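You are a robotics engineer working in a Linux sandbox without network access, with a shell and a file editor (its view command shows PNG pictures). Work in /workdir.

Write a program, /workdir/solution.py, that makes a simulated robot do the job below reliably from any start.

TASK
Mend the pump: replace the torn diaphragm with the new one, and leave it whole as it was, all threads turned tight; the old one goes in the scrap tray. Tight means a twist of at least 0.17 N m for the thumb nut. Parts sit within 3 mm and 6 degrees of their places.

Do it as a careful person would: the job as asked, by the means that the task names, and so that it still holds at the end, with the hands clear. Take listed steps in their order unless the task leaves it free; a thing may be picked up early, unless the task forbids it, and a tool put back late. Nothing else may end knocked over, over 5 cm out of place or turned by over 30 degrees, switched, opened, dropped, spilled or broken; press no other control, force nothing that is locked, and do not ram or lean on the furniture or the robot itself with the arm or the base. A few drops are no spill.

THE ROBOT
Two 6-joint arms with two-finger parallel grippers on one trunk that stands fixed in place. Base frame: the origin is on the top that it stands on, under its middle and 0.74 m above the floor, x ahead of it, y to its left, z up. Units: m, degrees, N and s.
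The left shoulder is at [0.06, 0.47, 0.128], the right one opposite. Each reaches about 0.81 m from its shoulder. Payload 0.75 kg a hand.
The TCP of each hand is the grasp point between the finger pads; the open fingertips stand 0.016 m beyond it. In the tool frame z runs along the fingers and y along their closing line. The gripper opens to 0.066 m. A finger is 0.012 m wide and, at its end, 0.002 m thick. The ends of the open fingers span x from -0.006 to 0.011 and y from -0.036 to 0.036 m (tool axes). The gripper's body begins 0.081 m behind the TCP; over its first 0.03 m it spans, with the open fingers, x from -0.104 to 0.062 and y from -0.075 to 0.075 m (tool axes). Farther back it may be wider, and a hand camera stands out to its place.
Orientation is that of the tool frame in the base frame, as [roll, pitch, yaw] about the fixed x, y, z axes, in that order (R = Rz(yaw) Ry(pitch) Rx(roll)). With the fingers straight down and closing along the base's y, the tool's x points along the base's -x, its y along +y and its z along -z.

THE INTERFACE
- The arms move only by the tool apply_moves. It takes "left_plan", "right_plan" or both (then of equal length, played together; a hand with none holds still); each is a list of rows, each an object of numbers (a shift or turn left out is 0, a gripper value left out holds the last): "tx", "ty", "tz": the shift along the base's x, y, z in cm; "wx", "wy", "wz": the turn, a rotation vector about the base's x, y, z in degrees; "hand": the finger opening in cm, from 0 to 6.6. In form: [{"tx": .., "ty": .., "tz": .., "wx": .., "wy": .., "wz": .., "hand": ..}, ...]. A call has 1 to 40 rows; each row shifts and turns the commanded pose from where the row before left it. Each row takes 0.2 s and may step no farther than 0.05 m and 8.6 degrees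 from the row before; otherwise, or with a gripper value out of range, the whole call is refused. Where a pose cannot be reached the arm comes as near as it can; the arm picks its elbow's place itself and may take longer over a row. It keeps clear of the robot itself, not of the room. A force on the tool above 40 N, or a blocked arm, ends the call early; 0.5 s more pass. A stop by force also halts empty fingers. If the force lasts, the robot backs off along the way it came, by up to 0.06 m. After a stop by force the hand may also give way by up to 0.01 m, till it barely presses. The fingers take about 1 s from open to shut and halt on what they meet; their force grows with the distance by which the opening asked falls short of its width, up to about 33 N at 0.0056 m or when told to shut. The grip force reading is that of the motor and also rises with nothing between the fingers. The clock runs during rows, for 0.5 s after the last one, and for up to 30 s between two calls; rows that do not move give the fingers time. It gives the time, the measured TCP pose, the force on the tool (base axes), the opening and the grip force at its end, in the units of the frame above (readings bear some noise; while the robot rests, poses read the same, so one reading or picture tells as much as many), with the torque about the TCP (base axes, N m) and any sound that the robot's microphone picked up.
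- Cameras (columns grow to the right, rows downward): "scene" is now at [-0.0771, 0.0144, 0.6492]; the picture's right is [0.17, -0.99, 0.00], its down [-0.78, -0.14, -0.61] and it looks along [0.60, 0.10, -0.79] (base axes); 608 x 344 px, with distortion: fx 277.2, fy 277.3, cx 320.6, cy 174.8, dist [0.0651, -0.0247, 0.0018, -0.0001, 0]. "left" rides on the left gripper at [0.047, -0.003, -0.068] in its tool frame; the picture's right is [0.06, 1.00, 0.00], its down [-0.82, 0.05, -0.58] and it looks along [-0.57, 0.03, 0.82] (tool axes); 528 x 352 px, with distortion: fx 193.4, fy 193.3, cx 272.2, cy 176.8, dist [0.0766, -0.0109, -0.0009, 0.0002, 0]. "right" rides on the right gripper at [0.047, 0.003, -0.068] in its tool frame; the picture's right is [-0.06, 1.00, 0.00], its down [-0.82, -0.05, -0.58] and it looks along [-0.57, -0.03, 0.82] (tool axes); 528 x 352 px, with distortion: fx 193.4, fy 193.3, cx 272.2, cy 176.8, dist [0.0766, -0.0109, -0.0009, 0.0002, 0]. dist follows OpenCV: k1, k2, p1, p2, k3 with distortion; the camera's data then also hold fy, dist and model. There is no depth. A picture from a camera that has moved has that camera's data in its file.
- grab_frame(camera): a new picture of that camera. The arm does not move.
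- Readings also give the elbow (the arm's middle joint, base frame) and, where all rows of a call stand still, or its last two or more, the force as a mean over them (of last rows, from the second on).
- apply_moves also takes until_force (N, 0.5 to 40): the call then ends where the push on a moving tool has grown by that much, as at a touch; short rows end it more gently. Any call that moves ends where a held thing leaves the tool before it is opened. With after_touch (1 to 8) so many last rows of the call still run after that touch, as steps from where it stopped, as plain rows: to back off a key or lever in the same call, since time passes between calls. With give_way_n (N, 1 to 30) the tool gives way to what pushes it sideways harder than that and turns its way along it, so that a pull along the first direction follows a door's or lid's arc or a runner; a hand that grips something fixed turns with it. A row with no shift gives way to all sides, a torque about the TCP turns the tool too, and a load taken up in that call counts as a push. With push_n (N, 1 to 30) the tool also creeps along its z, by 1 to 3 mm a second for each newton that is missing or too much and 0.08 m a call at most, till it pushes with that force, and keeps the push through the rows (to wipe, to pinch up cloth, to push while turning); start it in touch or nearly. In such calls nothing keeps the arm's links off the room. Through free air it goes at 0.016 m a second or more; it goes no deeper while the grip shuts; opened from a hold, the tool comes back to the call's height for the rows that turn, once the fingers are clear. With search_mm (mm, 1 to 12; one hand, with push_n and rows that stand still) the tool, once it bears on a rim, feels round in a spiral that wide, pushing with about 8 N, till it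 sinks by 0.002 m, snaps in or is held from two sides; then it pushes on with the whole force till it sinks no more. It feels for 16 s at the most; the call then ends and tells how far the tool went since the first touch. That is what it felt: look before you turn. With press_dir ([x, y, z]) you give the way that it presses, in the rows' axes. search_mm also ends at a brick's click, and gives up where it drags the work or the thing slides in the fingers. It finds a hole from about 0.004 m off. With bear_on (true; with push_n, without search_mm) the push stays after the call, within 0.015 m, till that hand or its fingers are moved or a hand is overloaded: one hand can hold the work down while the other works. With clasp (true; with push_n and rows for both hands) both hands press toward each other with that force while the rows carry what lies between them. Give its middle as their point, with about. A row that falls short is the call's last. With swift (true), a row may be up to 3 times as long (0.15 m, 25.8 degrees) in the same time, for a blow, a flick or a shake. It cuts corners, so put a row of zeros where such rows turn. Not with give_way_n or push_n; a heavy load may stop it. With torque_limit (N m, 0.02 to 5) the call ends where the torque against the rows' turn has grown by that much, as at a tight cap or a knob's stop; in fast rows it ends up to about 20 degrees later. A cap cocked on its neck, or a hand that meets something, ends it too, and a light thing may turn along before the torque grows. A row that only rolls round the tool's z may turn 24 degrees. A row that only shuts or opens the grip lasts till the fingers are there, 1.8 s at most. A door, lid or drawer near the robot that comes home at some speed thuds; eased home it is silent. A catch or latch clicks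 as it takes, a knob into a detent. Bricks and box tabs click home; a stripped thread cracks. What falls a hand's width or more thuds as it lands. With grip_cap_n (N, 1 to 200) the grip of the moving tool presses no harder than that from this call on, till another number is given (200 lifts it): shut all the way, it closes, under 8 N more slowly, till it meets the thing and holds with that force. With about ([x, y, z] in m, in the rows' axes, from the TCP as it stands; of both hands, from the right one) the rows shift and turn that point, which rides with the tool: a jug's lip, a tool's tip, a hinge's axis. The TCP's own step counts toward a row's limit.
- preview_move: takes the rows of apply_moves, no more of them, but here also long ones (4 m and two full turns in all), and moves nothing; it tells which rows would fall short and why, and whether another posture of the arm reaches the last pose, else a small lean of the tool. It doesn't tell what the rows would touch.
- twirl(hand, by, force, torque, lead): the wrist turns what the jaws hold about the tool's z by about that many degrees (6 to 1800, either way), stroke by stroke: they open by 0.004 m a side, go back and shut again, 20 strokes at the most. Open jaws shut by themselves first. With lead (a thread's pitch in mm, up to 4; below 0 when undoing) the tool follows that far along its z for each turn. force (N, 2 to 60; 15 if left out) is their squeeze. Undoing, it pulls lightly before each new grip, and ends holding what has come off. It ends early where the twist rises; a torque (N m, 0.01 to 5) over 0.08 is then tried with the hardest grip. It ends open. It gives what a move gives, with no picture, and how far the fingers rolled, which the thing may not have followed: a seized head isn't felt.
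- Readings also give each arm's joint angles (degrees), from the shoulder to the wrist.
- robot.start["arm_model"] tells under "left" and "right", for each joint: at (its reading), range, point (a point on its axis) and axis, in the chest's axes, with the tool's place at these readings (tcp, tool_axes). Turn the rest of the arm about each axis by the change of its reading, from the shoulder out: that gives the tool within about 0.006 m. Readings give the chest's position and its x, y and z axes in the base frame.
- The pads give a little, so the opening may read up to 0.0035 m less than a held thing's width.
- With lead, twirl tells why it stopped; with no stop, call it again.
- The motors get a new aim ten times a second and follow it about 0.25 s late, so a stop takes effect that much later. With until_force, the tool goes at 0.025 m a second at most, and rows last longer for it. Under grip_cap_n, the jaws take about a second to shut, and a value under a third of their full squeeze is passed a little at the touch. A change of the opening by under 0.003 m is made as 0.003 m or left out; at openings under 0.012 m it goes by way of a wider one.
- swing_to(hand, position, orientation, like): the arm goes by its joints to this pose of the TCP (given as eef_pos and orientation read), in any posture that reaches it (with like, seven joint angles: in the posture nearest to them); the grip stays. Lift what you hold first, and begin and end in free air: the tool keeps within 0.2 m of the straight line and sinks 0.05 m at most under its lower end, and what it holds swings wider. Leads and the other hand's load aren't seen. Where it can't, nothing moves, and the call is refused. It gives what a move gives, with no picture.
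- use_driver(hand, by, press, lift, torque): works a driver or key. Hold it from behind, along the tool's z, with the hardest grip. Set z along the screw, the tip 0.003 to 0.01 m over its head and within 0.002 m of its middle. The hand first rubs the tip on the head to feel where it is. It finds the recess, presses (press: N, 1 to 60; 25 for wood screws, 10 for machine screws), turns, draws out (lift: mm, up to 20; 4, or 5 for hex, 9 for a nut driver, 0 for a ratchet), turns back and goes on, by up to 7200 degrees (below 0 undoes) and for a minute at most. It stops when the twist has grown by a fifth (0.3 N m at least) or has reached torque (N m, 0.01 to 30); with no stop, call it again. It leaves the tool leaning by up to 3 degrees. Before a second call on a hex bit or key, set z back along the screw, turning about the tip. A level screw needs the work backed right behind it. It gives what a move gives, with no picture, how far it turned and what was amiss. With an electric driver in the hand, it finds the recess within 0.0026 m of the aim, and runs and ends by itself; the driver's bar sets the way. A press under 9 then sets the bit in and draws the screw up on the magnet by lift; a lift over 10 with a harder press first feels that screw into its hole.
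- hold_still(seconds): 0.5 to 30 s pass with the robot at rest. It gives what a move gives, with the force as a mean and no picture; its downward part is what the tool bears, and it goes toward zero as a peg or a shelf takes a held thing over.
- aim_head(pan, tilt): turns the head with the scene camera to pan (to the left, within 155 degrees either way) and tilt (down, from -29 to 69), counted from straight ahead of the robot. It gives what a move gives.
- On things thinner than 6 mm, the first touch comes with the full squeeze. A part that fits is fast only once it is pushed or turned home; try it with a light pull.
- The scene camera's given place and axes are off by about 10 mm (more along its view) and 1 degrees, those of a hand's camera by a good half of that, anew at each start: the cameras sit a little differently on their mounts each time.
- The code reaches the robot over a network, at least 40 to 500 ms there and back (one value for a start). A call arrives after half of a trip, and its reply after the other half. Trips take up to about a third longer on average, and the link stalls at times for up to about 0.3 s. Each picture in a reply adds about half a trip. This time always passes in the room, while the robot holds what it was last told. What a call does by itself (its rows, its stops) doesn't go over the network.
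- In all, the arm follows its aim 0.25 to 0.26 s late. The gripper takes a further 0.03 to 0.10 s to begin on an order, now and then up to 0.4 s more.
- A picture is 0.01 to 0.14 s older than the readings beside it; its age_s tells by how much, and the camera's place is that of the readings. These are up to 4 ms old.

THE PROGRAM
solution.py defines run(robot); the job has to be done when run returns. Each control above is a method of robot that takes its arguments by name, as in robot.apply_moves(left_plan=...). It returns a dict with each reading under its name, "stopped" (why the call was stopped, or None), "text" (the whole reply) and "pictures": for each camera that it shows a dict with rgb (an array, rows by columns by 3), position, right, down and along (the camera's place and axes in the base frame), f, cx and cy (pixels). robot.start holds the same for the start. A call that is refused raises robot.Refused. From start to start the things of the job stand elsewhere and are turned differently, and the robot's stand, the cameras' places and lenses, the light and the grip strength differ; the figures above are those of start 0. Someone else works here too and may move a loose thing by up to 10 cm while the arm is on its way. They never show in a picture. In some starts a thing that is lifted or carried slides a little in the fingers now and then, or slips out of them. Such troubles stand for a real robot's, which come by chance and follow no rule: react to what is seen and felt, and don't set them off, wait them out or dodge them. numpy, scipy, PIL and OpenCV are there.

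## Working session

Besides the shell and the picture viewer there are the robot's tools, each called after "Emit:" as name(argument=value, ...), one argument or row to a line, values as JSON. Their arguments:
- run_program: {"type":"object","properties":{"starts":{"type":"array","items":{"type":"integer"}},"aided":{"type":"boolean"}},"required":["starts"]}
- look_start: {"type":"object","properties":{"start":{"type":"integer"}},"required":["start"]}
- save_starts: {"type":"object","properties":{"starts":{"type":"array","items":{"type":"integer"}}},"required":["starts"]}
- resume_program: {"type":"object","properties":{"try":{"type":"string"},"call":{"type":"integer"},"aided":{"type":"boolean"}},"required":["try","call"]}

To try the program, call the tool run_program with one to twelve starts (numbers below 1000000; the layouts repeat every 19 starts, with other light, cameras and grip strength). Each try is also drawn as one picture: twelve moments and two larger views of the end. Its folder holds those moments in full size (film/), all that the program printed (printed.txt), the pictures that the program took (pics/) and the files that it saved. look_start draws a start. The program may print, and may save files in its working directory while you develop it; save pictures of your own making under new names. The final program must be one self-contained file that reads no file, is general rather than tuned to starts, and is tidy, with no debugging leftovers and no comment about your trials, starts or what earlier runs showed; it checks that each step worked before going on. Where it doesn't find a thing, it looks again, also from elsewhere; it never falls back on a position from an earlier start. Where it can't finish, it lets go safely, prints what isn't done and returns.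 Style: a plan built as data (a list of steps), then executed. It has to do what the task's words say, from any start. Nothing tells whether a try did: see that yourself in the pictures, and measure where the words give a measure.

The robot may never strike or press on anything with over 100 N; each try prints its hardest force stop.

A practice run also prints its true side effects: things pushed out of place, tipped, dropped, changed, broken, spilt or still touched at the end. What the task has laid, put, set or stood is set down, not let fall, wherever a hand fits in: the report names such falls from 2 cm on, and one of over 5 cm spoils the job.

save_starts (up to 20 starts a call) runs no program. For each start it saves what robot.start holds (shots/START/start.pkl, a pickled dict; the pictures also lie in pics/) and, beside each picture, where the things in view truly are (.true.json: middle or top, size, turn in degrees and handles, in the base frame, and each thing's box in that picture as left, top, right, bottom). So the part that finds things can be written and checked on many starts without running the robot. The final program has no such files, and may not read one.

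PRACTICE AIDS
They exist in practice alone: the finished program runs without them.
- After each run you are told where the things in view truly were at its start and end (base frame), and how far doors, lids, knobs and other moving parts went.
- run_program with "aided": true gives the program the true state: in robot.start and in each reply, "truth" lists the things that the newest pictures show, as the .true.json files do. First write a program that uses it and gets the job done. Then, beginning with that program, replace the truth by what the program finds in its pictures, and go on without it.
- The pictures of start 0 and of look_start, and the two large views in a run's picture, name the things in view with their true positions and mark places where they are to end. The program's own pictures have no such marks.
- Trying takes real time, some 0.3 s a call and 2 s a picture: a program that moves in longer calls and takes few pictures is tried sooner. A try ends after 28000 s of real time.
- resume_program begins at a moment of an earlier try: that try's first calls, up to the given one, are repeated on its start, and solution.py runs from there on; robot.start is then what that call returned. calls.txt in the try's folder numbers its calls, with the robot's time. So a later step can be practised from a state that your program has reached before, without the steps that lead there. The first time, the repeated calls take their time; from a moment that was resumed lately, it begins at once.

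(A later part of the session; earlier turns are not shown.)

```bash
cd /workdir; cat src/e_arm.py src/f_room.py
```

```text
# ---------------------------------------------------------------- an arm

JOINTS = [0, 1, 3, 4, 5, 6]
PAD_MIDDLE = 0.002


class Chain:
    """The kinematics of an arm's six moving joints, in radians."""

    def __init__(self, start, side):
        model = start["arm_model"][side]
        chest = frame(start["chest position"], np.array(start["chest axes"]).T)
        self.zero, self.limits = np.radians(model["at"])[JOINTS], np.radians(model["range"])[JOINTS]
        self.points = carry(chest, np.array(model["point"])[JOINTS])
        axes = np.array(model["axis"])[JOINTS] @ chest[:3, :3].T
        self.axes = axes / np.linalg.norm(axes, axis=1)[:, None]
        self.tool = chest @ frame(model["tcp"], Rotation.from_matrix(np.array(model["tool_axes"]).T).as_matrix())
        self.shoulder = self.points[1]
        self.anticlockwise = -np.sign(self.axes[5] @ self.tool[:3, 2])

    def links(self, joints):
        """The tool's pose, and a point on each joint with its axis."""
        moved, points, axes = np.eye(4), [], []
        for point, axis, angle in zip(self.points, self.axes, joints - self.zero):
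            points.append(carry(moved, point))
            axes.append(moved[:3, :3] @ axis)
            rotation = turn(axis * angle)
            moved = moved @ frame(point - rotation @ point, rotation)
        return moved @ self.tool, np.array(points), np.array(axes)

    def pose(self, joints):
        return self.links(joints)[0]

    def jacobian(self, joints):
        pose, points, axes = self.links(joints)
        return pose, np.vstack([np.cross(axes, pose[:3, 3] - points).T, axes.T])

    def solve(self, pose, joints):
        for _ in range(30):
            reached, moves = self.jacobian(joints)
            step = np.linalg.solve(moves.T @ moves + 1e-6 * np.eye(6), moves.T @ apart(pose, reached))
            joints = joints + step * 0.4 / max(np.abs(step).max(), 0.4)
            if np.abs(step).max() < 1e-5:
                break
        return joints

    def bearing(self, place):
        return np.degrees(np.arctan2(*(place - self.shoulder)[1::-1]))

    def posture(self, pose):
        """Joints with the elbow up that reach a pose with room to spare and without swinging outward, or None."""
        wrist, (ahead, aside, _) = carry(pose, np.array([0, 0, -0.2])), pose[:3, 3] - self.shoulder
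        outboard = self.bearing(wrist) * np.sign(self.shoulder[1]) > 25
        over_own_base = np.hypot(ahead - np.clip(ahead, -0.07, 0), aside) < 0.15
        if outboard or over_own_base or not 0.2 < np.linalg.norm(wrist - self.shoulder) < 0.597:
            return None
        joints = np.radians([self.bearing(wrist) * self.axes[0, 2], 10, 90, 0, 80, 0])
        joints[5] = np.radians(wrap(yaw_of(pose) - yaw_of(self.pose(joints)))) * self.anticlockwise
        joints = self.solve(pose, joints)
        low, high = self.limits.T + np.radians([[6], [-6]])
        most_bend = 113 if abs(joints[5]) > np.pi / 2 else 180
        fits = np.all((low < joints) & (joints < high)) and 15 < np.degrees(joints[4]) < most_bend
        return joints if fits and np.abs(apart(pose, self.pose(joints))).max() < 1e-3 else None


class Calibration:
    """Kalman filter for what an arm's readings miss.

    Its state: joint offsets, the camera's place on the tool, and the poses of the pump and of one loose thing.
    """
    SLOTS = {"pump": slice(12, 18), "loose": slice(18, 24)}

    def __init__(self, chain, mount):
        self.chain, self.nominal_mount = chain, mount
        self.anchors = dict.fromkeys(self.SLOTS, np.eye(4))
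        self.state = np.zeros(24)
        self.spread = np.diag(np.r_[0.015, 0.015, 0.015, 0.04, 0.04, 0.04, [0.005] * 3, [0.008] * 3, [0] * 12] ** 2)

    def tool(self, joints):
        return self.chain.pose(joints + self.state[:6])

    def mount(self):
        return self.nominal_mount @ twist(self.state[6:12])

    def place(self, slot):
        return self.anchors[slot] @ twist(self.state[self.SLOTS[slot]])

    def expect(self, slot, pose, height_error, lean_error):
        """Start afresh with a thing near this pose."""
        part, axes = self.SLOTS[slot], np.kron(np.eye(2), pose[:3, :3])
        errors = np.array([0.02, 0.02, height_error, lean_error, lean_error, 0.15])
        self.anchors = {**self.anchors, slot: pose}
        self.state[part], self.spread[part], self.spread[:, part] = 0, 0, 0
        self.spread[part, part] = axes.T @ np.diag(errors ** 2) @ axes

    def linearise(self, slot, joints, state):
        """A slot's pose in the camera's frame (None: the tool's), its slopes, and what the state can't explain."""
        def seen(x):
            in_camera = inv(self.nominal_mount @ twist(x[6:12]))
            if slot is None:
                return in_camera
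            return in_camera @ inv(self.chain.pose(joints + x[:6])) @ self.anchors[slot] @ twist(x[self.SLOTS[slot]])
        pose = seen(state)
        lever = np.eye(6)
        lever[:3, 3:] = -np.cross(AXES, (inv(pose) @ inv(self.mount()))[:3, 3]).T
        wobble = lever @ np.diag(np.repeat([0.0004, 0.0015], 3) ** 2) @ lever.T * (1 if slot else 0.01)
        return pose, slopes(lambda step: untwist(inv(pose) @ seen(state + step)), 24), wobble

    def predict(self, slot, joints):
        pose, moves, wobble = self.linearise(slot, joints, self.state)
        return pose, moves @ self.spread @ moves.T + wobble

    def update(self, slot, joints, fit):
        state = self.state
        for _ in range(3):
            pose, moves, wobble = self.linearise(slot, joints, state)
            noise = np.linalg.inv(fit.information + np.eye(6)) + wobble
            gain = self.spread @ moves.T @ np.linalg.inv(moves @ self.spread @ moves.T + noise)
            state = self.state + gain @ (untwist(inv(pose) @ fit.pose) + moves @ (state - self.state))
        kept = np.eye(24) - gain @ moves
        self.state, self.spread = state, kept @ self.spread @ kept.T + gain @ noise @ gain.T


class Friction:
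    """Kalman filter for how far each soft joint rests from its command: a sag, and a lag either way."""
    LAG = np.radians([0.15, 0.90, 0.47, 0.11, 0.15, 0.10])

    def __init__(self):
        self.state = np.r_[np.radians([0, -1, -0.25, 0, 0, 0]), self.LAG]
        self.spread = np.diag(np.radians([0.1, 0.3, 0.3, 0.15, 0.15, 0.1, 0.03, 0.1, 0.07, 0.03, 0.03, 0.03]) ** 2)

    def lead(self, way):
        return self.state[:6] + way * self.state[6:]

    def learn(self, way, travel, lead):
        far = np.abs(travel).max()
        self.spread += np.diag(np.r_[0.0003 + min(far, 0.5) * np.array([8, 20, 15, 12, 12, 6]) / 1000,
                                     (0.005 + 0.15 * min(far, 1)) * self.LAG] ** 2)
        for joint in np.flatnonzero(way):
            moves = np.r_[np.eye(6)[joint], np.eye(6)[joint] * way]
            miss = np.clip(lead[joint] - moves @ self.state, *np.radians([-1.5, 1.5]))
            if abs(travel[joint]) > np.radians(0.08) or miss * way[joint] > 0:
                gain = self.spread @ moves / (moves @ self.spread @ moves + np.radians(0.05) ** 2)
                self.state += gain * miss
                self.spread -= np.outer(gain, moves @ self.spread)
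        self.state[6:] = np.clip(self.state[6:], 0.5 * self.LAG, 1.6 * self.LAG)


def finger_corners(gap, side):
    """Corners of a finger that the hand's camera sees, in the tool's frame."""
    corners = [(0.0088, 0, 0.016), (-0.00105, 0, 0.016), (-0.02317, 0.00619, -0.045),
               (0.00883, 0.0017, 0.016), (0.01704, 0.0199, -0.025)]
    return (corners + AXES[1] * gap / 2) * (1, side, 1)


def fingers_shape(gap):
    shape = Shape()
    for side in (-1, 1):
        corners = finger_corners(gap, side)
        for a, b, count in ((0, 1, 8), (1, 2, 40), (3, 4, 30)):
            shape.line(corners[a], corners[b], count, np.array([1, 0, -1.0]))
    return shape


class Arm:
    """Moves one arm to where it truly is meant to be, and takes its pictures."""

    def __init__(self, robot, side):
        self.robot, self.side = robot, side
        self.chain, self.friction = Chain(robot.start, side), Friction()
        camera = View(robot.start["pictures"][side]).place
        self.calibration = Calibration(self.chain, inv(self.read_pose(robot.start)) @ camera)
        self.load = self.grip = self.command = None
        self.way, self.grip_seen, self.finger_quality = np.zeros(6), False, 0.92
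        self.read(robot.start)
        self.find_fingers(robot.start["pictures"][side])

    def read_pose(self, reply):
        axes = Rotation.from_euler("xyz", reply[self.side + "_orientation"], degrees=True).as_matrix()
        return frame(reply[self.side + "_eef_pos"], axes)

    def read(self, reply):
        joints = np.radians(reply[self.side + "_joint angles"])[JOINTS]
        self.joints = (joints + self.chain.solve(self.read_pose(reply), joints)) / 2
        self.gap = reply[self.side + "_finger_gap"]
        self.lift, self.torque = reply[self.side + "_force"][2], reply[self.side + "_torque"][2]

    @property
    def pose(self):
        return self.calibration.tool(self.joints)

    def reach_to(self, pose):
        return span(frame(self.chain.shoulder), pose)

    def posture(self, pose):
        joints = self.chain.posture(pose)
        return None if joints is None else joints - self.calibration.state[:6]

    def take_command(self):
        """Give the arm a known command where it stands; at the start and after a stop it has none."""
        if self.command is None:
            command = self.joints + self.friction.lead(0)
            pose = self.chain.pose(command)
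            self.read(self.robot.swing_to(
                hand=self.side, position=pose[:3, 3].tolist(), like=np.insert(np.degrees(command), 2, 0).tolist(),
                orientation=Rotation.from_matrix(pose[:3, :3]).as_euler("xyz", degrees=True).tolist()))
            self.command, self.way = command, np.zeros(6)

    def play(self, commands, opening=None, wait=0, **options):
        """Run through joint commands, one a row; the fingers move after some. False if a torque limit ended it."""
        poses = [self.chain.pose(command) for command in [self.command, *commands]]
        steps = [apart(b, a) * np.repeat([100, 180 / np.pi], 3) for a, b in zip(poses, poses[1:])]
        rows = [dict(zip(("tx", "ty", "tz", "wx", "wy", "wz"), step.tolist())) for step in steps]
        if opening is not None:
            rows[wait:] = [dict(row, hand=100 * opening) for row in rows[wait:]]
        for first in range(0, len(rows), 40):
            self.command = None
            reply = self.robot.apply_moves(**{self.side + "_plan": rows[first:first + 40]}, **options)
            self.read(reply)
            if self.load and (self.gap < self.load.kind.width - 0.008 or "left the tool" in reply["text"]):
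                lost, self.load = self.load, None
                lost.place(self.pose @ self.grip, astray=True)
                raise Setback(f"the {lost.name} slipped out of the fingers")
            if reply["stopped"] and "torque_limit" in options:
                return False
            if reply["stopped"] or "out of reach" in reply["text"]:
                raise Setback(f"the {self.side} arm was stopped: {reply['stopped'] or 'out of reach'}")
        self.command = commands[-1]
        return True

    def follow(self, path, free=True):
        """Lead each joint along a path by its sag and its lag; in free air, learn both on arrival."""
        self.take_command()
        before, aim, way, commands = self.joints, self.joints, np.zeros(6), []
        for joints in path:
            moving = np.abs(joints - aim) > np.radians(0.025)
            way, aim = np.where(moving, np.sign(joints - aim), way), np.where(moving, joints, aim)
            commands.append(np.where(way, aim + self.friction.lead(way), self.command))
        self.play(commands + commands[-1:] * 2)
        self.way = np.where(way, way, self.way)
        if free:
            self.friction.learn(way, self.joints - before, self.command - self.joints)

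    def sweep(self, joints):
        """Go to a posture with all joints turning evenly."""
        poses = [self.chain.pose(q) for q in np.linspace(self.joints, joints, 9)]
        steps = np.array([apart(b, a) for a, b in zip(poses, poses[1:])])
        rows = 8 * max(np.linalg.norm(steps[:, :3], axis=1).max() / 0.025,
                       np.linalg.norm(steps[:, 3:], axis=1).max() / np.radians(6))
        shares = np.r_[0.3, 1:int(rows) + 2] / (int(rows) + 1)
        self.follow(self.joints + np.outer(shares, joints - self.joints))

    def move(self, pose, step=0.012, free=True):
        """Go to a nearby pose in a straight line."""
        start, offsets = self.pose, self.calibration.state[:6]
        way = apart(pose, start)
        rows = int(max(np.linalg.norm(way[:3]) / step, np.linalg.norm(way[3:]) / np.radians(5))) + 1
        path = [self.joints + offsets]
        for row in range(rows):
            path.append(self.chain.solve(between(start, pose, (row + 1) / rows), path[-1]))
        self.follow(path[1:] - offsets, free)

    def settle(self, pose, level=0.0004, height=0.0012):
        """Creep on to a pose, sparing the two stiff joints where the wrist can make up for them."""
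        allowed = np.r_[level, level, height, [np.radians(0.4)] * 3]
        for _ in range(6):
            reached, moves = self.chain.jacobian(self.joints + self.calibration.state[:6])
            miss, moves = apart(pose, reached) / allowed, moves / allowed[:, None]
            if np.linalg.norm(miss) < 1.4:
                return
            options = []
            for stiff in ((), (1,), (2,), (1, 2)):
                used, step = [0, *stiff, 3, 4, 5], np.zeros(6)
                step[used] = np.linalg.lstsq(moves[:, used], miss, rcond=None)[0]
                jolt = sum(np.sum((moves[:, j] * np.radians(0.05 if step[j] * self.way[j] > 0 else 0.12)) ** 2)
                           for j in stiff)
                options.append((np.sum((moves @ step - miss) ** 2) + jolt, step))
            self.follow([self.joints + min(options, key=lambda option: option[0])[1]])

    def lower(self, pose, push=9):
        """Go straight down in steps, shorter where the arm is stiff. Returns how far above a pose it came to bear."""
        aim = height = self.pose[2, 3] - pose[2, 3]
        idle, step = max(self.lift, 0), min(0.008 * self.reach_to(pose), 0.0035)
        while height > 0.0015 and height - aim < 2 * step and self.lift < idle + push:
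            aim = max(aim - step, 0) if aim > 0.0015 else aim - 0.002
            self.move(shifted(pose, UP * aim), 0.02, free=False)
            height, idle = self.pose[2, 3] - pose[2, 3], min(idle, max(self.lift, 0))
        return height

    def fingers(self, opening, force=None):
        """Set the fingers, with the joints eased first so that the hand neither presses nor creeps."""
        self.take_command()
        self.way = np.zeros(6)
        self.play([self.joints + self.friction.lead(0)] * 4, opening, 2, **({"grip_cap_n": force} if force else {}))

    def roll(self, by, **options):
        """Turn the last joint's command alone, by degrees anticlockwise from above."""
        self.take_command()
        goal = self.command + np.eye(6)[5] * np.radians(by) * self.chain.anticlockwise
        return self.play(np.linspace(self.command, goal, int(abs(by) / 23) + 2)[1:], **options)

    @property
    def rolled(self):
        return np.degrees(self.joints[5]) * self.chain.anticlockwise

    def find_fingers(self, picture):
        """Learn how the camera sits against the fingers; each picture that fails lowers the demand on the next."""
        if self.finger_quality and not self.load:
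            fit = self.observe(View(picture), None, fingers_shape(self.gap), self.finger_quality,
                               tries=24, reach=24, enough=2)
            self.finger_quality = None if fit else self.finger_quality - 0.04

    def look(self):
        """A picture from the hand, with the fingers masked."""
        picture = self.robot.grab_frame(camera=self.side)["pictures"][self.side]
        self.find_fingers(picture)
        mount = self.calibration.mount()
        view = View(picture, self.pose @ mount)
        for side, edge in ((-1, 0), (1, view.width)):
            tip, far_tip, root, ridge_tip, ridge = view.project(carry(inv(mount), finger_corners(self.gap, side)))
            root = far_tip + (root - far_tip) * (view.height - far_tip[1]) / (root[1] - far_tip[1])
            knee = ridge_tip + (ridge - ridge_tip) * 35 / max(ridge[1] - ridge_tip[1], 12)
            corners = [ridge_tip, tip, far_tip, root, (edge, view.height), (edge, knee[1] - 8), knee]
            cv2.fillPoly(view.mask, [np.rint(corners).astype(np.int32)], 1)
        view.mask = cv2.dilate(view.mask, np.ones((7, 7), np.uint8))
        return view

    def covers(self):
        """What the hand holds, as it stands before the camera."""
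        return [(self.load.kind.shape, inv(self.calibration.mount()) @ self.grip)] if self.load else []

    def observe(self, view, slot, shape, least=0.6, **options):
        """Fit a shape where the calibration expects it, and learn from a good fit."""
        fit = measure(view, shape, *self.calibration.predict(slot, self.joints), self.covers(), **options)
        if fit.quality < least:
            return None
        self.calibration.update(slot, self.joints, fit)
        return fit

    def hold(self, thing, pose):
        """Note that the pads have shut on a thing at this pose, which centres it and turns it square."""
        kind, grip = thing.kind, inv(self.pose) @ pose
        pitch = np.degrees(np.arctan2(grip[0, 2], grip[2, 2]))
        yaw = 0 if kind is NUT else 90 * round(yaw_of(pitched(-pitch) @ grip) / 90)
        self.grip = frame(carry(grip, UP * kind.middle) * (1, 0, 1)) @ pitched(pitch) @ upright(-UP * kind.middle, yaw)
        self.load, self.grip_seen, thing.tried = thing, True, []
        thing.place()

    def see_grip(self, view):
        """Measure how the load sits in the fingers, where it may have slid or swung. Returns by how much it has."""
        kind, grip, mount = self.load.kind, self.grip, self.calibration.mount()
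        pivot, down, fits = frame(carry(grip, UP * kind.middle)), -self.pose[2, :3] * (1, 0, 1), []
        moves = slopes(lambda step: untwist(inv(grip) @ pivot @ twist(step) @ inv(pivot) @ grip), 6)
        for slide, swing, handicap in ((0, 0.015, 0), (0.007, 0.015, 0.06), (0.007, 0.25, 0.15)):
            spread = np.diag(np.square([0.001, 0.001, 0.001, 0.015, swing, 0.04]))
            spread[:3, :3] += np.outer(down, down) * slide ** 2
            guess = inv(mount) @ shifted(grip, down * slide)
            fit = measure(view, kind.shape, guess, moves @ spread @ moves.T, tries=24 if slide else 6)
            fits.append((fit.quality - handicap, fit))
            if fits[-1][0] > 0.72:
                break
        fit = max(fits, key=lambda scored: scored[0])[1]
        self.grip_seen = fit.quality > 0.55
        self.grip = mount @ fit.pose if self.grip_seen else grip
        return distance(self.grip, grip)

    def look_past_load(self):
        """A picture that checks the grip, and then has the load masked."""
        view = self.look()
        self.see_grip(view)
        view.hide(*self.covers()[0])
        return view

    @property
    def holds_square(self):
        kind = self.load.kind
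        slid = np.linalg.norm(carry(self.grip, UP * kind.middle) - (PAD_MIDDLE, 0, kind.depth))
        return self.grip_seen and slid < 0.008 and lean_of(DOWNWARD @ self.grip) < 9


# ---------------------------------------------------------------- keeping clear

Block = namedtuple("Block", "pose centre half rounding")
BENCH = Block(np.eye(4), -UP, np.array([9, 9, 1.0]), 0.025)
POLE = [Block(np.eye(4), UP * 0.02, UP * 0.02, 0.058),
        Block(frame((-0.095, 0, 0.345), turn((0, -0.333, 0))), np.zeros(3), UP * 0.29, 0.038)]
BEYOND_SHOULDERS = [Block(np.eye(4), AXES[1] * side * 0.68, np.array([0.15, 0.1, 0.9]), 0.0) for side in (-1, 1)]
BOARD = frame((0, -0.028, 0.1325), turn((-0.477, 0, 0)))
LEVELS = [(0.09, 0.6), (0.14, 0.6), (0.21, 0.6), (0.26, 0.6), (0.33, 0.6), (0.22, 0.3), (0.33, 0.3)]
SHEET = Shape().box(0.235, 0.02, -0.174, 0.174, (0, 0, 0), edges="")


def leaflet_blocks(pose):
    return [Block(pose @ BOARD, np.array([0, 0.03, 0]), np.array([0.21, 0.03, 0.149]), 0.02),
            Block(pose, UP * 0.01, np.array([0.21, 0.0965, 0.01]), 0.02)]


def shell(low, high):
    """Points on the faces of a box."""
    axes = [np.linspace(a, b, int((b - a) / 0.014) + 2) for a, b in zip(low, high)]
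    points = np.array(list(product(*axes)))
    return points[(np.isclose(points, low) | np.isclose(points, high)).any(1)]


GRIPPER = np.vstack([shell((-0.03, -0.076, -0.103), (0.03, 0.076, -0.068)),
                     shell((0.03, -0.014, -0.092), (0.063, 0.014, -0.064)),
                     shell((-0.108, -0.026, -0.145), (-0.03, 0.026, -0.09)),
                     shell((-0.033, -0.033, -0.2), (0.033, 0.033, -0.1))])
FINGER = np.vstack([np.linspace(a, b, 7) for a, b in (
    ((0.009, 0.003, 0.016), (0.028, 0.034, -0.06)), ((-0.002, 0.003, 0.016), (-0.028, 0.034, -0.06)),
    ((0.003, 0, 0.016), (0, 0, -0.06)))])


def headroom(tool):
    """How far the gripper's body is above the bench."""
    return carry(tool, GRIPPER)[:, 2].min()


def clearances(arm, postures, blocks, gap=0.066):
    """For each posture, the least distance from the arm, its hand and its load to the blocks."""
    hand = [GRIPPER] + [(FINGER + AXES[1] * gap / 2) * (1, side, 1) for side in (-1, 1)]
    for centre, half, rounding in arm.load.kind.shape.solids() if arm.load else ():
        hand.append(carry(arm.grip, shell(centre - half - 0.8 * rounding, centre + half + 0.8 * rounding)))
    hand, bodies = np.vstack(hand), []
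    for joints in postures:
        pose, points, _ = arm.chain.links(joints + arm.calibration.state[:6])
        bodies.append(np.vstack([carry(pose, hand), *np.linspace(points[1:4], points[2:5], 10)]))
    bodies, thickness = np.array(bodies), np.r_[np.zeros(len(hand)), np.full(30, 0.035)]
    least = np.full(len(bodies), np.inf)
    for pose, centre, half, rounding in blocks:
        beyond = np.abs(carry(inv(pose), bodies) - centre) - half
        outside = np.linalg.norm(np.maximum(beyond, 0), axis=2) + np.minimum(beyond.max(2), 0)
        least = np.minimum(least, (outside - thickness).min(1) - rounding)
    return least


def room(arm, poses, blocks, gap=0.066):
    """The clearance at the tightest of some tool poses; below zero if one is out of reach."""
    postures = [arm.posture(pose) for pose in poses]
    return -1 if any(joints is None for joints in postures) else clearances(arm, postures, blocks, gap).min()


def choose(arm, options, blocks, gap=0.066, least=0.004):
    """Of (tool pose, handicap, value) options, the value whose pose has most room, straight down to it."""
    best = (-np.inf, None)
    for pose, handicap, value in sorted(options, key=lambda option: option[1]):
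        if 0.03 - handicap > best[0] and (posture := arm.posture(pose)) is not None:
            clear = room(arm, [shifted(pose, UP * height) for height in (0, 0.02, 0.045)], blocks, gap)
            merit = min(clear, 0.03) - handicap - 0.002 * abs(posture[5]) - 0.001 * abs(posture[5] - arm.joints[5])
            if clear > least and merit > best[0]:
                best = (merit, value)
    return best[1]


def raised(arm, joints, height, reach):
    """A posture with the same bearing and roll, the fingers down, at least so high and at most so far out."""
    chain, place = arm.chain, arm.chain.pose(joints)[:3, 3]
    lifted, outward = np.r_[place[:2], max(place[2], height)], (place - chain.shoulder) * (1, 1, 0)
    yaw = chain.bearing(place) + np.degrees(joints[5]) * chain.anticlockwise
    for inward in np.arange(max(1 - reach / np.linalg.norm(outward), 0), 0.7, 0.04):
        if (posture := chain.posture(fingers_down(lifted - outward * inward, yaw))) is not None:
            return posture
    return None


def cheapest_path(arm, stops, blocks, least):
    """The way from the first posture to the second through others; a leg is checked only once it is wanted."""
    def tolls(postures):
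        clear = clearances(arm, postures, blocks, arm.gap)
        return np.where(clear > least, 20 * ramp(clear, 0.03, -0.07) ** 2, np.inf)

    stops = np.array([q for q in stops if q is not None])
    lengths = np.linalg.norm((stops[:, None] - stops) * (0.45, 0.45, 0.35, 0.2, 0.2, 0.1), axis=2)
    costs, checked = 0.03 + lengths + np.add.outer(*[tolls(stops) / 2] * 2), lengths < 0.02
    for _ in range(800):
        path, onward = [0], dijkstra(costs + 0.1 * lengths * ~checked, indices=1, return_predecessors=True)[1]
        while onward[path[-1]] >= 0:
            path.append(onward[path[-1]])
        legs = [leg for leg in zip(path, path[1:]) if not checked[leg]]
        if not legs:
            return list(stops[path[1:]])
        a, b = min(legs, key=min)
        costs[[a, b], [b, a]] += tolls(np.linspace(stops[a], stops[b], int(lengths[a, b] / 0.02) + 2)[1:-1]).sum()
        checked[[a, b], [b, a]] = True
    return []


def best_route(arm, goal, blocks):
    """Postures that lead to the goal, short and clear: over the two ends or, failing that, by stops all about."""
    ends, blocks, chance = [arm.joints, goal], blocks + [BENCH], np.random.default_rng(0)
    at_ends = clearances(arm, ends, blocks, arm.gap).min() - 0.003
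    stops = ends + [raised(arm, np.r_[a[:5], b[5]], *level) for a, b in product(ends, ends) for level in LEVELS]
    about = (raised(arm, end + chance.normal(size=6) * (0.3, 0, 0, 0, 0, 0.7), *chance.uniform((0, 0.25), (0.33, 0.9)))
             for end in ends * 70)
    return (cheapest_path(arm, stops, blocks, min(at_ends, 0.012))
            or cheapest_path(arm, [*stops, *about], blocks, min(at_ends, 0.003)))
```

```bash
cd /workdir; sed -n 1,420p src/g_job.py
```

```text
# ---------------------------------------------------------------- the bench: getting about and finding things

class Bench:
    """What is known of the bench, and the means to get about on it and to learn more."""

    def __init__(self, robot):
        self.robot = robot
        self.arms = [Arm(robot, side) for side in ("left", "right")]
        self.nuts = [Thing(f"{which} nut", NUT, seat) for which, seat in zip(("first", "second"), NUT_SEATS)]
        self.head = Thing("head", HEAD, HEAD_SEAT)
        self.torn = Thing("torn diaphragm", DIAPHRAGM, DIAPHRAGM_SEAT)
        self.new = Thing("new diaphragm", DIAPHRAGM, DIAPHRAGM_SEAT)
        self.new.place(laid=True, astray=True)
        self.things = [*self.nuts, self.head, self.torn, self.new]
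        self.fitter = self.pump = self.tray = self.leaflet = self.free = None
        self.resting = set()

    def other(self, arm):
        return self.arms[arm is self.arms[0]]

    def holder(self, thing):
        return next((arm for arm in self.arms if arm.load is thing), None)

    def loose(self, but=None):
        return [thing for thing in self.things if thing.pose is not None and not thing.astray and thing is not but]

    def assembly(self):
        return Shape((STAND, np.zeros(3)), *((t.kind.shape, t.seat) for t in self.things if t.seat is not None))

    def blocks(self, but=None, pump=True):
        placed = [(t.kind.shape, t.pose) for t in self.loose(but)] + [(TRAY, self.tray)]
        placed += [(self.assembly(), self.pump)] * pump
        blocks = [Block(pose, *solid) for shape, pose in placed if pose is not None for solid in shape.solids()]
        return blocks + POLE + BEYOND_SHOULDERS + ([] if self.leaflet is None else leaflet_blocks(self.leaflet))

    def travel(self, arm, pose):
        """Take one arm to a pose while the other rests."""
        self.rest(self.other(arm))
        self.resting.discard(arm)
        self.journey(arm, pose)

    def gets_to(self, arm, pose):
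        """Travel to a pose if there is a way."""
        try:
            self.travel(arm, pose)
        except NoWay:
            return False
        return True

    def journey(self, arm, pose):
        goal = arm.posture(pose)
        route = [] if goal is None else best_route(arm, goal, self.blocks())
        if not route:
            raise NoWay(f"the {arm.side} arm has no clear way")
        for joints in route:
            arm.sweep(joints)
            if np.linalg.norm(apart(arm.calibration.tool(joints), arm.pose)[:3]) > 0.02:
                arm.command = None
                raise Setback(f"the {arm.side} arm fell short")

    def rest(self, arm):
        if arm not in self.resting:
            self.journey(arm, fingers_down(arm.chain.shoulder * (1, 1, 0) + (0.24, 0, 0.335), 0))
            self.resting.add(arm)

    def rest_both(self):
        for arm in self.arms:
            self.rest(arm)

    # ---- looking from the head

    def scan(self, pans, tilt=62):
        views = []
        for pan in pans:
            self.robot.aim_head(pan=pan, tilt=tilt)
            views.append(View(self.robot.grab_frame(camera="scene")["pictures"]["scene"]))
        return views

    def find_leaflet(self):
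        views = [View(self.robot.start["pictures"]["scene"])] + self.scan((-130, -65, 0, 65, 130))
        score, pose = search(views, leaflet_cues(), (0.1, 0), 0.75, 0.01, range(0, 360, 4), count=1)[0]
        self.leaflet = pose if score > 0.48 else None

    def spot(self, cues, step, yaws, least, views=()):
        """Yields (pose, view) of likely finds, best first, from more and more turns of the head."""
        for pans, tilt in ((None, 0), ((0,), 62), ((45, -45), 55), ((90, -90), 66)):
            if pans:
                self.rest_both()
                views = self.scan(pans, tilt)
            hits = [(*hit, view) for view in views for hit in search([view], cues, (0.2, 0), 0.62, step, yaws)]
            yield from (hit[1:] for hit in sorted(hits, key=lambda hit: -hit[0]) if hit[0] > least)

    def find_tray(self, views=()):
        pose, _ = next(self.spot(TRAY_CUES, 0.005, range(0, 180, 6), 0.4, views), (None, None))
        if pose is None:
            raise Setback("the scrap tray is not to be seen")
        self.tray = pose

    def survey(self):
        """Find the pump and the tray, and note for each place how far the bare bench reaches round it."""
        self.rest_both()
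        views = self.scan((50, -50, 0))
        self.pump, _ = next(self.spot(PUMP_CUES, 0.003, range(0, 360, 10), 0.62, views), (None, None))
        if self.pump is None:
            raise Setback("the pump is not to be seen")
        self.find_tray(views)
        grid = level_grid((0.2, 0), 60, 0.01, 0.0)
        green = sum(top_view([view], "green", grid)[0] for view in views) > 0.5
        green = cv2.morphologyEx(green.astype(np.uint8), cv2.MORPH_CLOSE, np.ones((2, 2), np.uint8))
        self.free = np.c_[grid[..., :2].reshape(-1, 2), cv2.distanceTransform(green, cv2.DIST_L2, 5).ravel() * 0.01]
        self.fitter = min(self.arms, key=lambda arm: arm.reach_to(self.pump))

    # ---- looking at the pump from the hand

    def round_the_pump(self):
        """Yields the fitting hand's pictures of the pump from one side after another."""
        arm = self.fitter
        bearing = arm.chain.bearing(self.pump[:3, 3])
        for turned, back, height in ((0, 0.03, 0.25), (70, 0.03, 0.22), (140, 0.02, 0.2), (-60, 0.04, 0.2),
                                     (-130, 0.02, 0.2), (0, 0.05, 0.195), (35, 0.06, 0.23), (-30, 0.0, 0.22)):
            pose = fingers_down((*self.pump[:2, 3], height), bearing + turned) @ frame((back, 0, 0))
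            if room(arm, [pose], self.blocks()) > 0.012 and self.gets_to(arm, pose):
                yield arm.look()

    def measure_pump(self):
        """Look at the pump from several sides, which calibrates the fitting arm and places the leaflet better."""
        views = []
        for view in self.round_the_pump():
            if self.see_pump(view, 0.65) if views else self.first_sight(view):
                views.append(view)
            if len(views) == 6:
                break
        if len(views) < 3:
            raise Setback("the pump could not be measured")
        if self.leaflet is not None:
            yaws = yaw_of(self.leaflet) + np.arange(-6, 7, 1.5)
            score, pose = search(views, leaflet_cues(), self.leaflet[:2, 3], 0.04, 0.004, yaws, count=1)[0]
            self.leaflet = pose if score > 0.62 else self.leaflet

    def first_sight(self, view):
        """Find the pump in a hand's picture, and which way its arrow points."""
        arm, options = self.fitter, dict(pinned=at(0.15, circle(0.02, 2)), tries=40)
        score, pose = search([view], PUMP_CUES, self.pump[:2, 3], 0.07, 0.002, range(0, 360, 6), count=1)[0]
        arm.calibration.expect("pump", pose, 0.002, 0.004)
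        fit = measure(view, self.assembly(), *arm.calibration.predict("pump", arm.joints), **options)
        if score < 0.4 or fit.quality < 0.65:
            return None
        arm.calibration.expect("pump", pose @ facing(HEAD, view, fit.pose @ frame(HEAD_SEAT)), 0.002, 0.004)
        return self.see_pump(view, 0.65, **options)

    def see_pump(self, view, least=0.6, **options):
        fit = self.fitter.observe(view, "pump", self.assembly(), least, **options)
        self.pump = self.fitter.calibration.place("pump")
        return fit

    def see_seated(self, thing, view):
        """Whether a part shows at its home on the pump. If so it is noted there, a nut at the height seen."""
        self.see_pump(view)
        kind, play = thing.kind, THREAD_LENGTH / 2 * (thing.kind is NUT)
        seated = inv(view.place) @ self.pump @ frame(thing.home + UP * play)
        errors = [0.0007, 0.0007, 0.001 + play, 0.02, 0.02, 0.02]
        fit = measure(view, kind.shape, seated, np.diag(np.square(errors)))
        miss = untwist(inv(seated) @ fit.pose)
        if fit.quality < (0.52 if kind is NUT else 0.64) or np.hypot(*miss[:2]) > 0.0025 or abs(miss[2]) > 0.003 + play:
            return False
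        thing.place(seat=thing.home + UP * (play + np.clip(miss[2], -play, play)))
        return True

    def see_askew(self, nut, view):
        """Whether a nut hangs askew on the tip of its stud. If so it is noted there; the next grip rights it."""
        tip, errors = nut.home + UP * THREAD_LENGTH, [0.002, 0.002, 0.003, 0.3, 0.3, 0.02]
        fit = measure(view, NUT.shape, inv(view.place) @ self.pump @ frame(tip), np.diag(np.square(errors)), tries=40)
        if askew := fit.quality > 0.72:
            nut.place(seat=tip)
        return askew

    def check_seat(self, thing):
        if not self.see_seated(thing, self.fitter.look()):
            thing.place(self.pump @ frame(thing.seat), astray=True)
            raise Setback(f"the {thing.name} does not show on its seat")

    # ---- looking for loose things

    def on_bench(self, pose):
        outline = cv2.convexHull(self.free[self.free[:, 2] > 0.015, :2].astype(np.float32))
        return cv2.pointPolygonTest(outline, pose[:2, 3].tolist(), True) > -0.01

    def may_be(self, thing, pose, view):
        """False for a find that is another thing, rests on nothing, or lies behind the pump or the leaflet."""
        pump, eye, top = self.assembly(), view.place[:3, 3], pose[None, :3, 3] + UP * 0.015
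        screens = [(pump, self.pump)] + [(NUT.shape, self.pump @ frame(seat)) for seat in NUT_SEATS]
        screens += [] if self.leaflet is None else [(SHEET, self.leaflet @ BOARD)]
        if any(shape.hides(carry(inv(place), eye), carry(inv(place), top))[0] for shape, place in screens):
            return False
        spot = (inv(self.pump) @ pose)[:2, 3]
        floors = [centre[2] + half[2] for centre, half in pump.boxes if np.all(np.abs(spot) < half[:2])] or [0]
        rests = self.on_bench(pose) and (thing.kind is not NUT or np.abs(np.array(floors) - pose[2, 3]).min() < 0.003)
        others = [(t, t.pose) for t in self.loose(thing)]
        others += [(nut, self.pump @ frame(nut.seat)) for nut in self.nuts if nut.seat is not None]
        return rests and all(span(pose, place) > 0.4 * (thing.kind.width + t.kind.width) for t, place in others)

    def see_loose(self, arm, thing, view, place):
        """Search a picture for a loose thing round a place, and measure it. True if it is there."""
        kind = thing.kind
        if kind is not NUT and not thing.laid:
            return self.see_fallen(arm, thing, view, place)
        hits = search([view], kind.cues, place[:2, 3], 0.14, 0.0015, kind.yaws)
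        for centre, half in () if thing.laid else self.assembly().boxes:
            hits += search([view], kind.cues, self.pump[:2, 3], 0.09, 0.0015, kind.yaws, centre[2] + half[2])
        for score, pose in sorted(hits, key=lambda hit: span(hit[1], place) - hit[0]):
            if score > 0.45 and self.may_be(thing, pose, view):
                votes = 0
                if not thing.laid:
                    lies, votes = nut_lies(view, pose[:3, 3])
                    votes += 0.8 * thing.votes * (span(pose, thing.pose) < 0.04)
                    pose = lies[votes.argmax()]
                arm.calibration.expect("loose", pose, *((0.002, 0.007) if thing.laid else (0.005, 0.08)))
                if self.track(arm, thing, view, pinned=at(kind.middle, circle(0.015, 2)), tries=48):
                    thing.votes = votes
                    return True
        return False

    def see_fallen(self, arm, thing, view, place):
        """Measure a flat part in each lie that a picture suggests, on the bench or on the studs, and keep the best."""
        kind, finds = thing.kind, []
        hits = [*search_tipped(view.without(self.assembly(), self.pump), kind, place[:2, 3], 0.14),
                *search_tipped(view, kind, self.pump[:2, 3], 0.04, STUD_TIP - 0.02, faces=[1])]
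        hits = [hit for hit in hits if hit[0] > 0.55 and self.may_be(thing, hit[1], view)]
        for score, pose in sorted(hits, key=lambda hit: -hit[0])[:10]:
            arm.calibration.expect("loose", pose, 0.008, 0.15)
            fit = measure(view, kind.shape, *arm.calibration.predict("loose", arm.joints),
                          pinned=at(kind.middle, circle(0.015, 2)), tries=24)
            pose = view.place @ fit.pose
            if fit.quality > 0.66:
                finds.append((fit.quality + 0.3 * score + 0.08 * (abs(wrap(lean_of(pose), 90)) < 9), pose))
        if finds:
            arm.calibration.expect("loose", max(finds, key=lambda find: find[0])[1], 0.008, 0.15)
        return bool(finds and self.track(arm, thing, view, pinned=at(kind.middle, circle(0.015, 2))))

    def track(self, arm, thing, view, **options):
        """Measure a loose thing where the arm expects it, and which way round it lies."""
        fit = arm.observe(view, "loose", thing.kind.shape, **options)
        if fit:
            thing.pose, thing.astray = arm.calibration.place("loose") @ facing(thing.kind, view, fit.pose), False
            thing.last_view = view
        return fit

    def see_again(self, arm, thing, least=0.6):
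        """Look once more at a thing that this arm has just seen. True if it lies where and as it did."""
        before, view = thing.pose, arm.look()
        seen = self.track(arm, thing, view, least=least) or self.see_loose(arm, thing, view, before)
        same = bool(seen) and span(thing.pose, before) < 0.012 and thing.pose[:3, 2] @ before[:3, 2] > 0.87
        thing.laid &= same
        return same

    def viewpoints(self, arm, place):
        """Yields clear tool poses, best first, from which the hand's camera sees a place."""
        options, blocks, pump = [], self.blocks(), self.assembly()
        patch = carry(inv(self.pump), at(0.015, circle(0.025, 6, place[:2, 3])))
        for yaw, (back, height) in product(range(0, 360, 30), ((0.055, 0.11), (0.01, 0.11), (0.09, 0.17),
                                                               (0.02, 0.17), (0.03, 0.22), (0.14, 0.22))):
            pose = fingers_down((*place[:2, 3], height), yaw) @ frame((back, 0, 0))
            if (posture := arm.posture(pose)) is not None:
                hidden = pump.hides((inv(self.pump) @ pose @ arm.calibration.mount())[:3, 3], patch, 0.003).mean()
                options.append((height + abs(back - height / 2) + 0.02 * abs(posture[5]) + 0.4 * hidden, pose))
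        return (pose for _, pose in sorted(options, key=lambda o: o[0]) if room(arm, [pose], blocks) > 0.02)

    def round_about(self, arm, place, *tried):
        """Yields the hand's pictures of a place from side after side, at first well away from those tried."""
        for least in (80, 25):
            for pose in self.viewpoints(arm, place):
                side = yaw_of(pose @ DOWNWARD)
                if all(abs(wrap(side - other)) > least for other in tried):
                    tried += (side,)
                    if self.gets_to(arm, pose):
                        yield arm.look()

    def confirm(self, arm, thing):
        """See a fallen thing from a second side, which tells how it lies and unmasks what only looked like it."""
        found, side = thing.pose, np.degrees(np.arctan2(*apart(thing.pose, thing.last_view.place)[1::-1]))
        for view in islice(self.round_about(arm, found, side), 2):
            seen = thing.kind is not NUT and self.track(arm, thing, view, least=0.7, tries=32)
            if (seen or self.see_loose(arm, thing, view, found)) and span(thing.pose, found) < 0.02:
                return True
        return False

    def sight(self, arm, thing, place, sides=2):
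        """Go and look round a place for a loose thing, from other sides if the first shows nothing."""
        last = thing.pose
        for view in islice(self.round_about(arm, place), sides):
            if self.see_loose(arm, thing, view, place) and (thing.laid or self.confirm(arm, thing)):
                return True
            thing.pose, thing.astray = last, True
        return False

    def guesses(self, thing):
        """Yields places to look at, each with a number of sides: the last one, the head's finds, and all round."""
        kind, tried = thing.kind, []
        if thing.pose is not None:
            yield thing.pose, 3
        for pose, view in self.spot(kind.cues, 0.0025, kind.yaws, 0.7):
            if len(tried) < 5 and self.may_be(thing, pose, view) and all(span(pose, t) > 0.05 for t in tried):
                tried.append(pose)
                yield pose, 2
        centre = (self.pump if thing.pose is None else thing.pose)[:2, 3]
        for place in filter(self.on_bench, map(frame, at(0, circle(0.17, 6, centre), circle(0.34, 10, centre)))):
            yield place, 1

    def find(self, thing):
        """Look for a thing that is astray: on the pump if it was lost over that, and then on the bench."""
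        if not thing.astray:
            return
        if thing.pose is not None and span(thing.pose, self.pump) < 0.07 and thing.pose[2, 3] > 0.09:
            for view in islice(self.round_the_pump(), 3):
                if self.see_seated(thing, view) or thing.kind is NUT and self.see_askew(thing, view):
                    return
        for place, sides in self.guesses(thing):
            if self.sight(min(self.arms, key=lambda arm: arm.reach_to(place)), thing, place, sides):
                return
        raise Setback(f"the {thing.name} is not to be seen")


# ---------------------------------------------------------------- the job: taking, laying down and fitting

CARRY_FORCE, SPIN_FORCE, FULL_FORCE = 16, 10, 200
PITCHES, HEADROOM = (0, -22, 22, -32, 32, -40, 40), 0.015
PROBES = [(0, 0), (0, 0), *circle(0.0016, 6), *circle(0.003, 6)]
NUT_GRASP_HEIGHT, NUT_CLEARED = 0.022, 0.034
TIGHT, AIMED_TWIST = 0.2, 0.25


def by_ports(kind, yaw):
    """Whether a grasp takes the head by the faces that bear its ports."""
    return kind is HEAD and yaw % 180 != 0


def grasp(kind, pose, yaw, pitch=0.0):
    """The tool's pose on a thing that lies at a pose, with the fingertips off the ground and beside any port."""
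    middle = pose @ upright(UP * kind.middle, yaw)
    level = middle @ pitched(np.degrees(np.arctan2(middle[2, 0], middle[2, 2])))
    tool = level @ pitched(pitch) @ fingers_down((PAD_MIDDLE, 0, kind.depth), 0)
    if by_ports(kind, yaw):
        tool = shifted(tool, middle[:3, 0] * np.copysign(0.017, 0.1 - tool[:3, 2] @ middle[:3, 0]))
    tips = np.vstack([finger_corners(kind.opening, side)[:2] for side in (-1, 1)])
    return shifted(tool, UP * max(heights(kind, pose).min() + 0.003 - carry(tool, tips)[:, 2].min(), 0))


def best_lie(kind, grip):
    """The most upright lie that the hand can give a thing it holds so: its pose as it is let go, and then at rest."""
    for tilt, more, spin in product(kind.tilts, (0, 6, 12, 18), kind.spins):
        tool = (pose := lying(kind, UP * 0, 0, tilt + more, spin)) @ inv(grip)
        if abs(tool[2, 1]) < 0.15 and headroom(tool) > HEADROOM:
            return pose, lying(kind, UP * 0, 0, tilt, spin)
    raise Setback("the load cannot be set down as it is held")


def turns_up(nut):
    return (nut.seat[2] - nut.home[2]) / THREAD_LENGTH * THREAD_TURNS


def seat_after(nut, turns):
    """Where a nut sits once it is turned up its thread by so many turns more."""
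    return nut.home + UP * THREAD_LENGTH * np.clip((turns_up(nut) + turns) / THREAD_TURNS, 0, 1)


def covered(view, colour, place, cells):
    """The share of the ground round a place that shows in a picture and is not of a colour."""
    layer, shown = top_view([view], colour, level_grid(place[:2, 3], cells, 0.004, 0.003))
    return np.mean((layer < 0.2) & (shown > 0))


class Job(Bench):
    """The actions that the plan is made of. Each goes on from wherever things are, so it can be tried again."""

    def descend(self, arm, pose, top):
        """Bring the open fingers down round something whose top is at this height."""
        arm.move(above := shifted(pose, UP * max(top + 0.022 - pose[2, 3], 0)))
        arm.settle(above, 0.0008, 0.002)
        short = arm.lower(pose)
        if short > 0.007:
            raise Setback("the fingers stopped short on the way down")
        arm.settle(shifted(pose, UP * short * (short > 0.002)), 0.0007)

    def shut_on(self, arm, thing, pose, force=CARRY_FORCE):
        arm.fingers(0, force)
        if abs(arm.gap - thing.kind.width) > 0.004:
            arm.fingers(thing.kind.opening)
            thing.place(pose, astray=True)
            raise Setback(f"the fingers missed the {thing.name}")

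    def let_go(self, arm, rise):
        thing, arm.load = arm.load, None
        arm.fingers(thing.kind.opening)
        arm.move(shifted(arm.pose, UP * rise))

    def seating(self, thing, grip):
        """The pose on the pump, if any, to which the fitting arm can bring a thing that it holds so."""
        places = [upright(thing.home, yaw) for yaw in thing.kind.same]
        return choose(self.fitter, [(self.pump @ place @ inv(grip), 0, place) for place in places],
                      self.blocks(but=thing, pump=False), thing.kind.opening)

    def serves(self, arm, thing, pose, yaw):
        """Whether a grasp will do for what comes next: to right a thing that is tipped over, or else to fit it."""
        kind = thing.kind
        if lean_of(pose) > 60:
            return kind is not HEAD or by_ports(kind, yaw)
        if kind is NUT or by_ports(kind, yaw) or arm is not self.fitter:
            return not by_ports(kind, yaw)
        return self.seating(thing, inv(grasp(kind, np.eye(4), yaw))) is not None

    def grasps(self, arm, thing, pose):
        """Options for taking a thing: best with the fingers down or half way to its axis, and from a side untried."""
        options = []
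        for yaw in thing.kind.grasps:
            handicap = 0 if self.serves(arm, thing, pose, yaw) else 0.05
            for tool in (grasp(thing.kind, pose, yaw, pitch) for pitch in PITCHES):
                lean = max(lean_of(tool @ DOWNWARD), lean_of(inv(pose) @ tool @ DOWNWARD))
                tried = sum(abs(tool[:3, 1] @ other[:3, 1]) > 0.9 for other in thing.tried)
                if abs(tool[2, 1]) < (0.15 if thing.kind is NUT else 0.5) and headroom(tool) > HEADROOM:
                    options.append((tool, handicap + 0.001 * lean + 0.03 * tried, tool))
```

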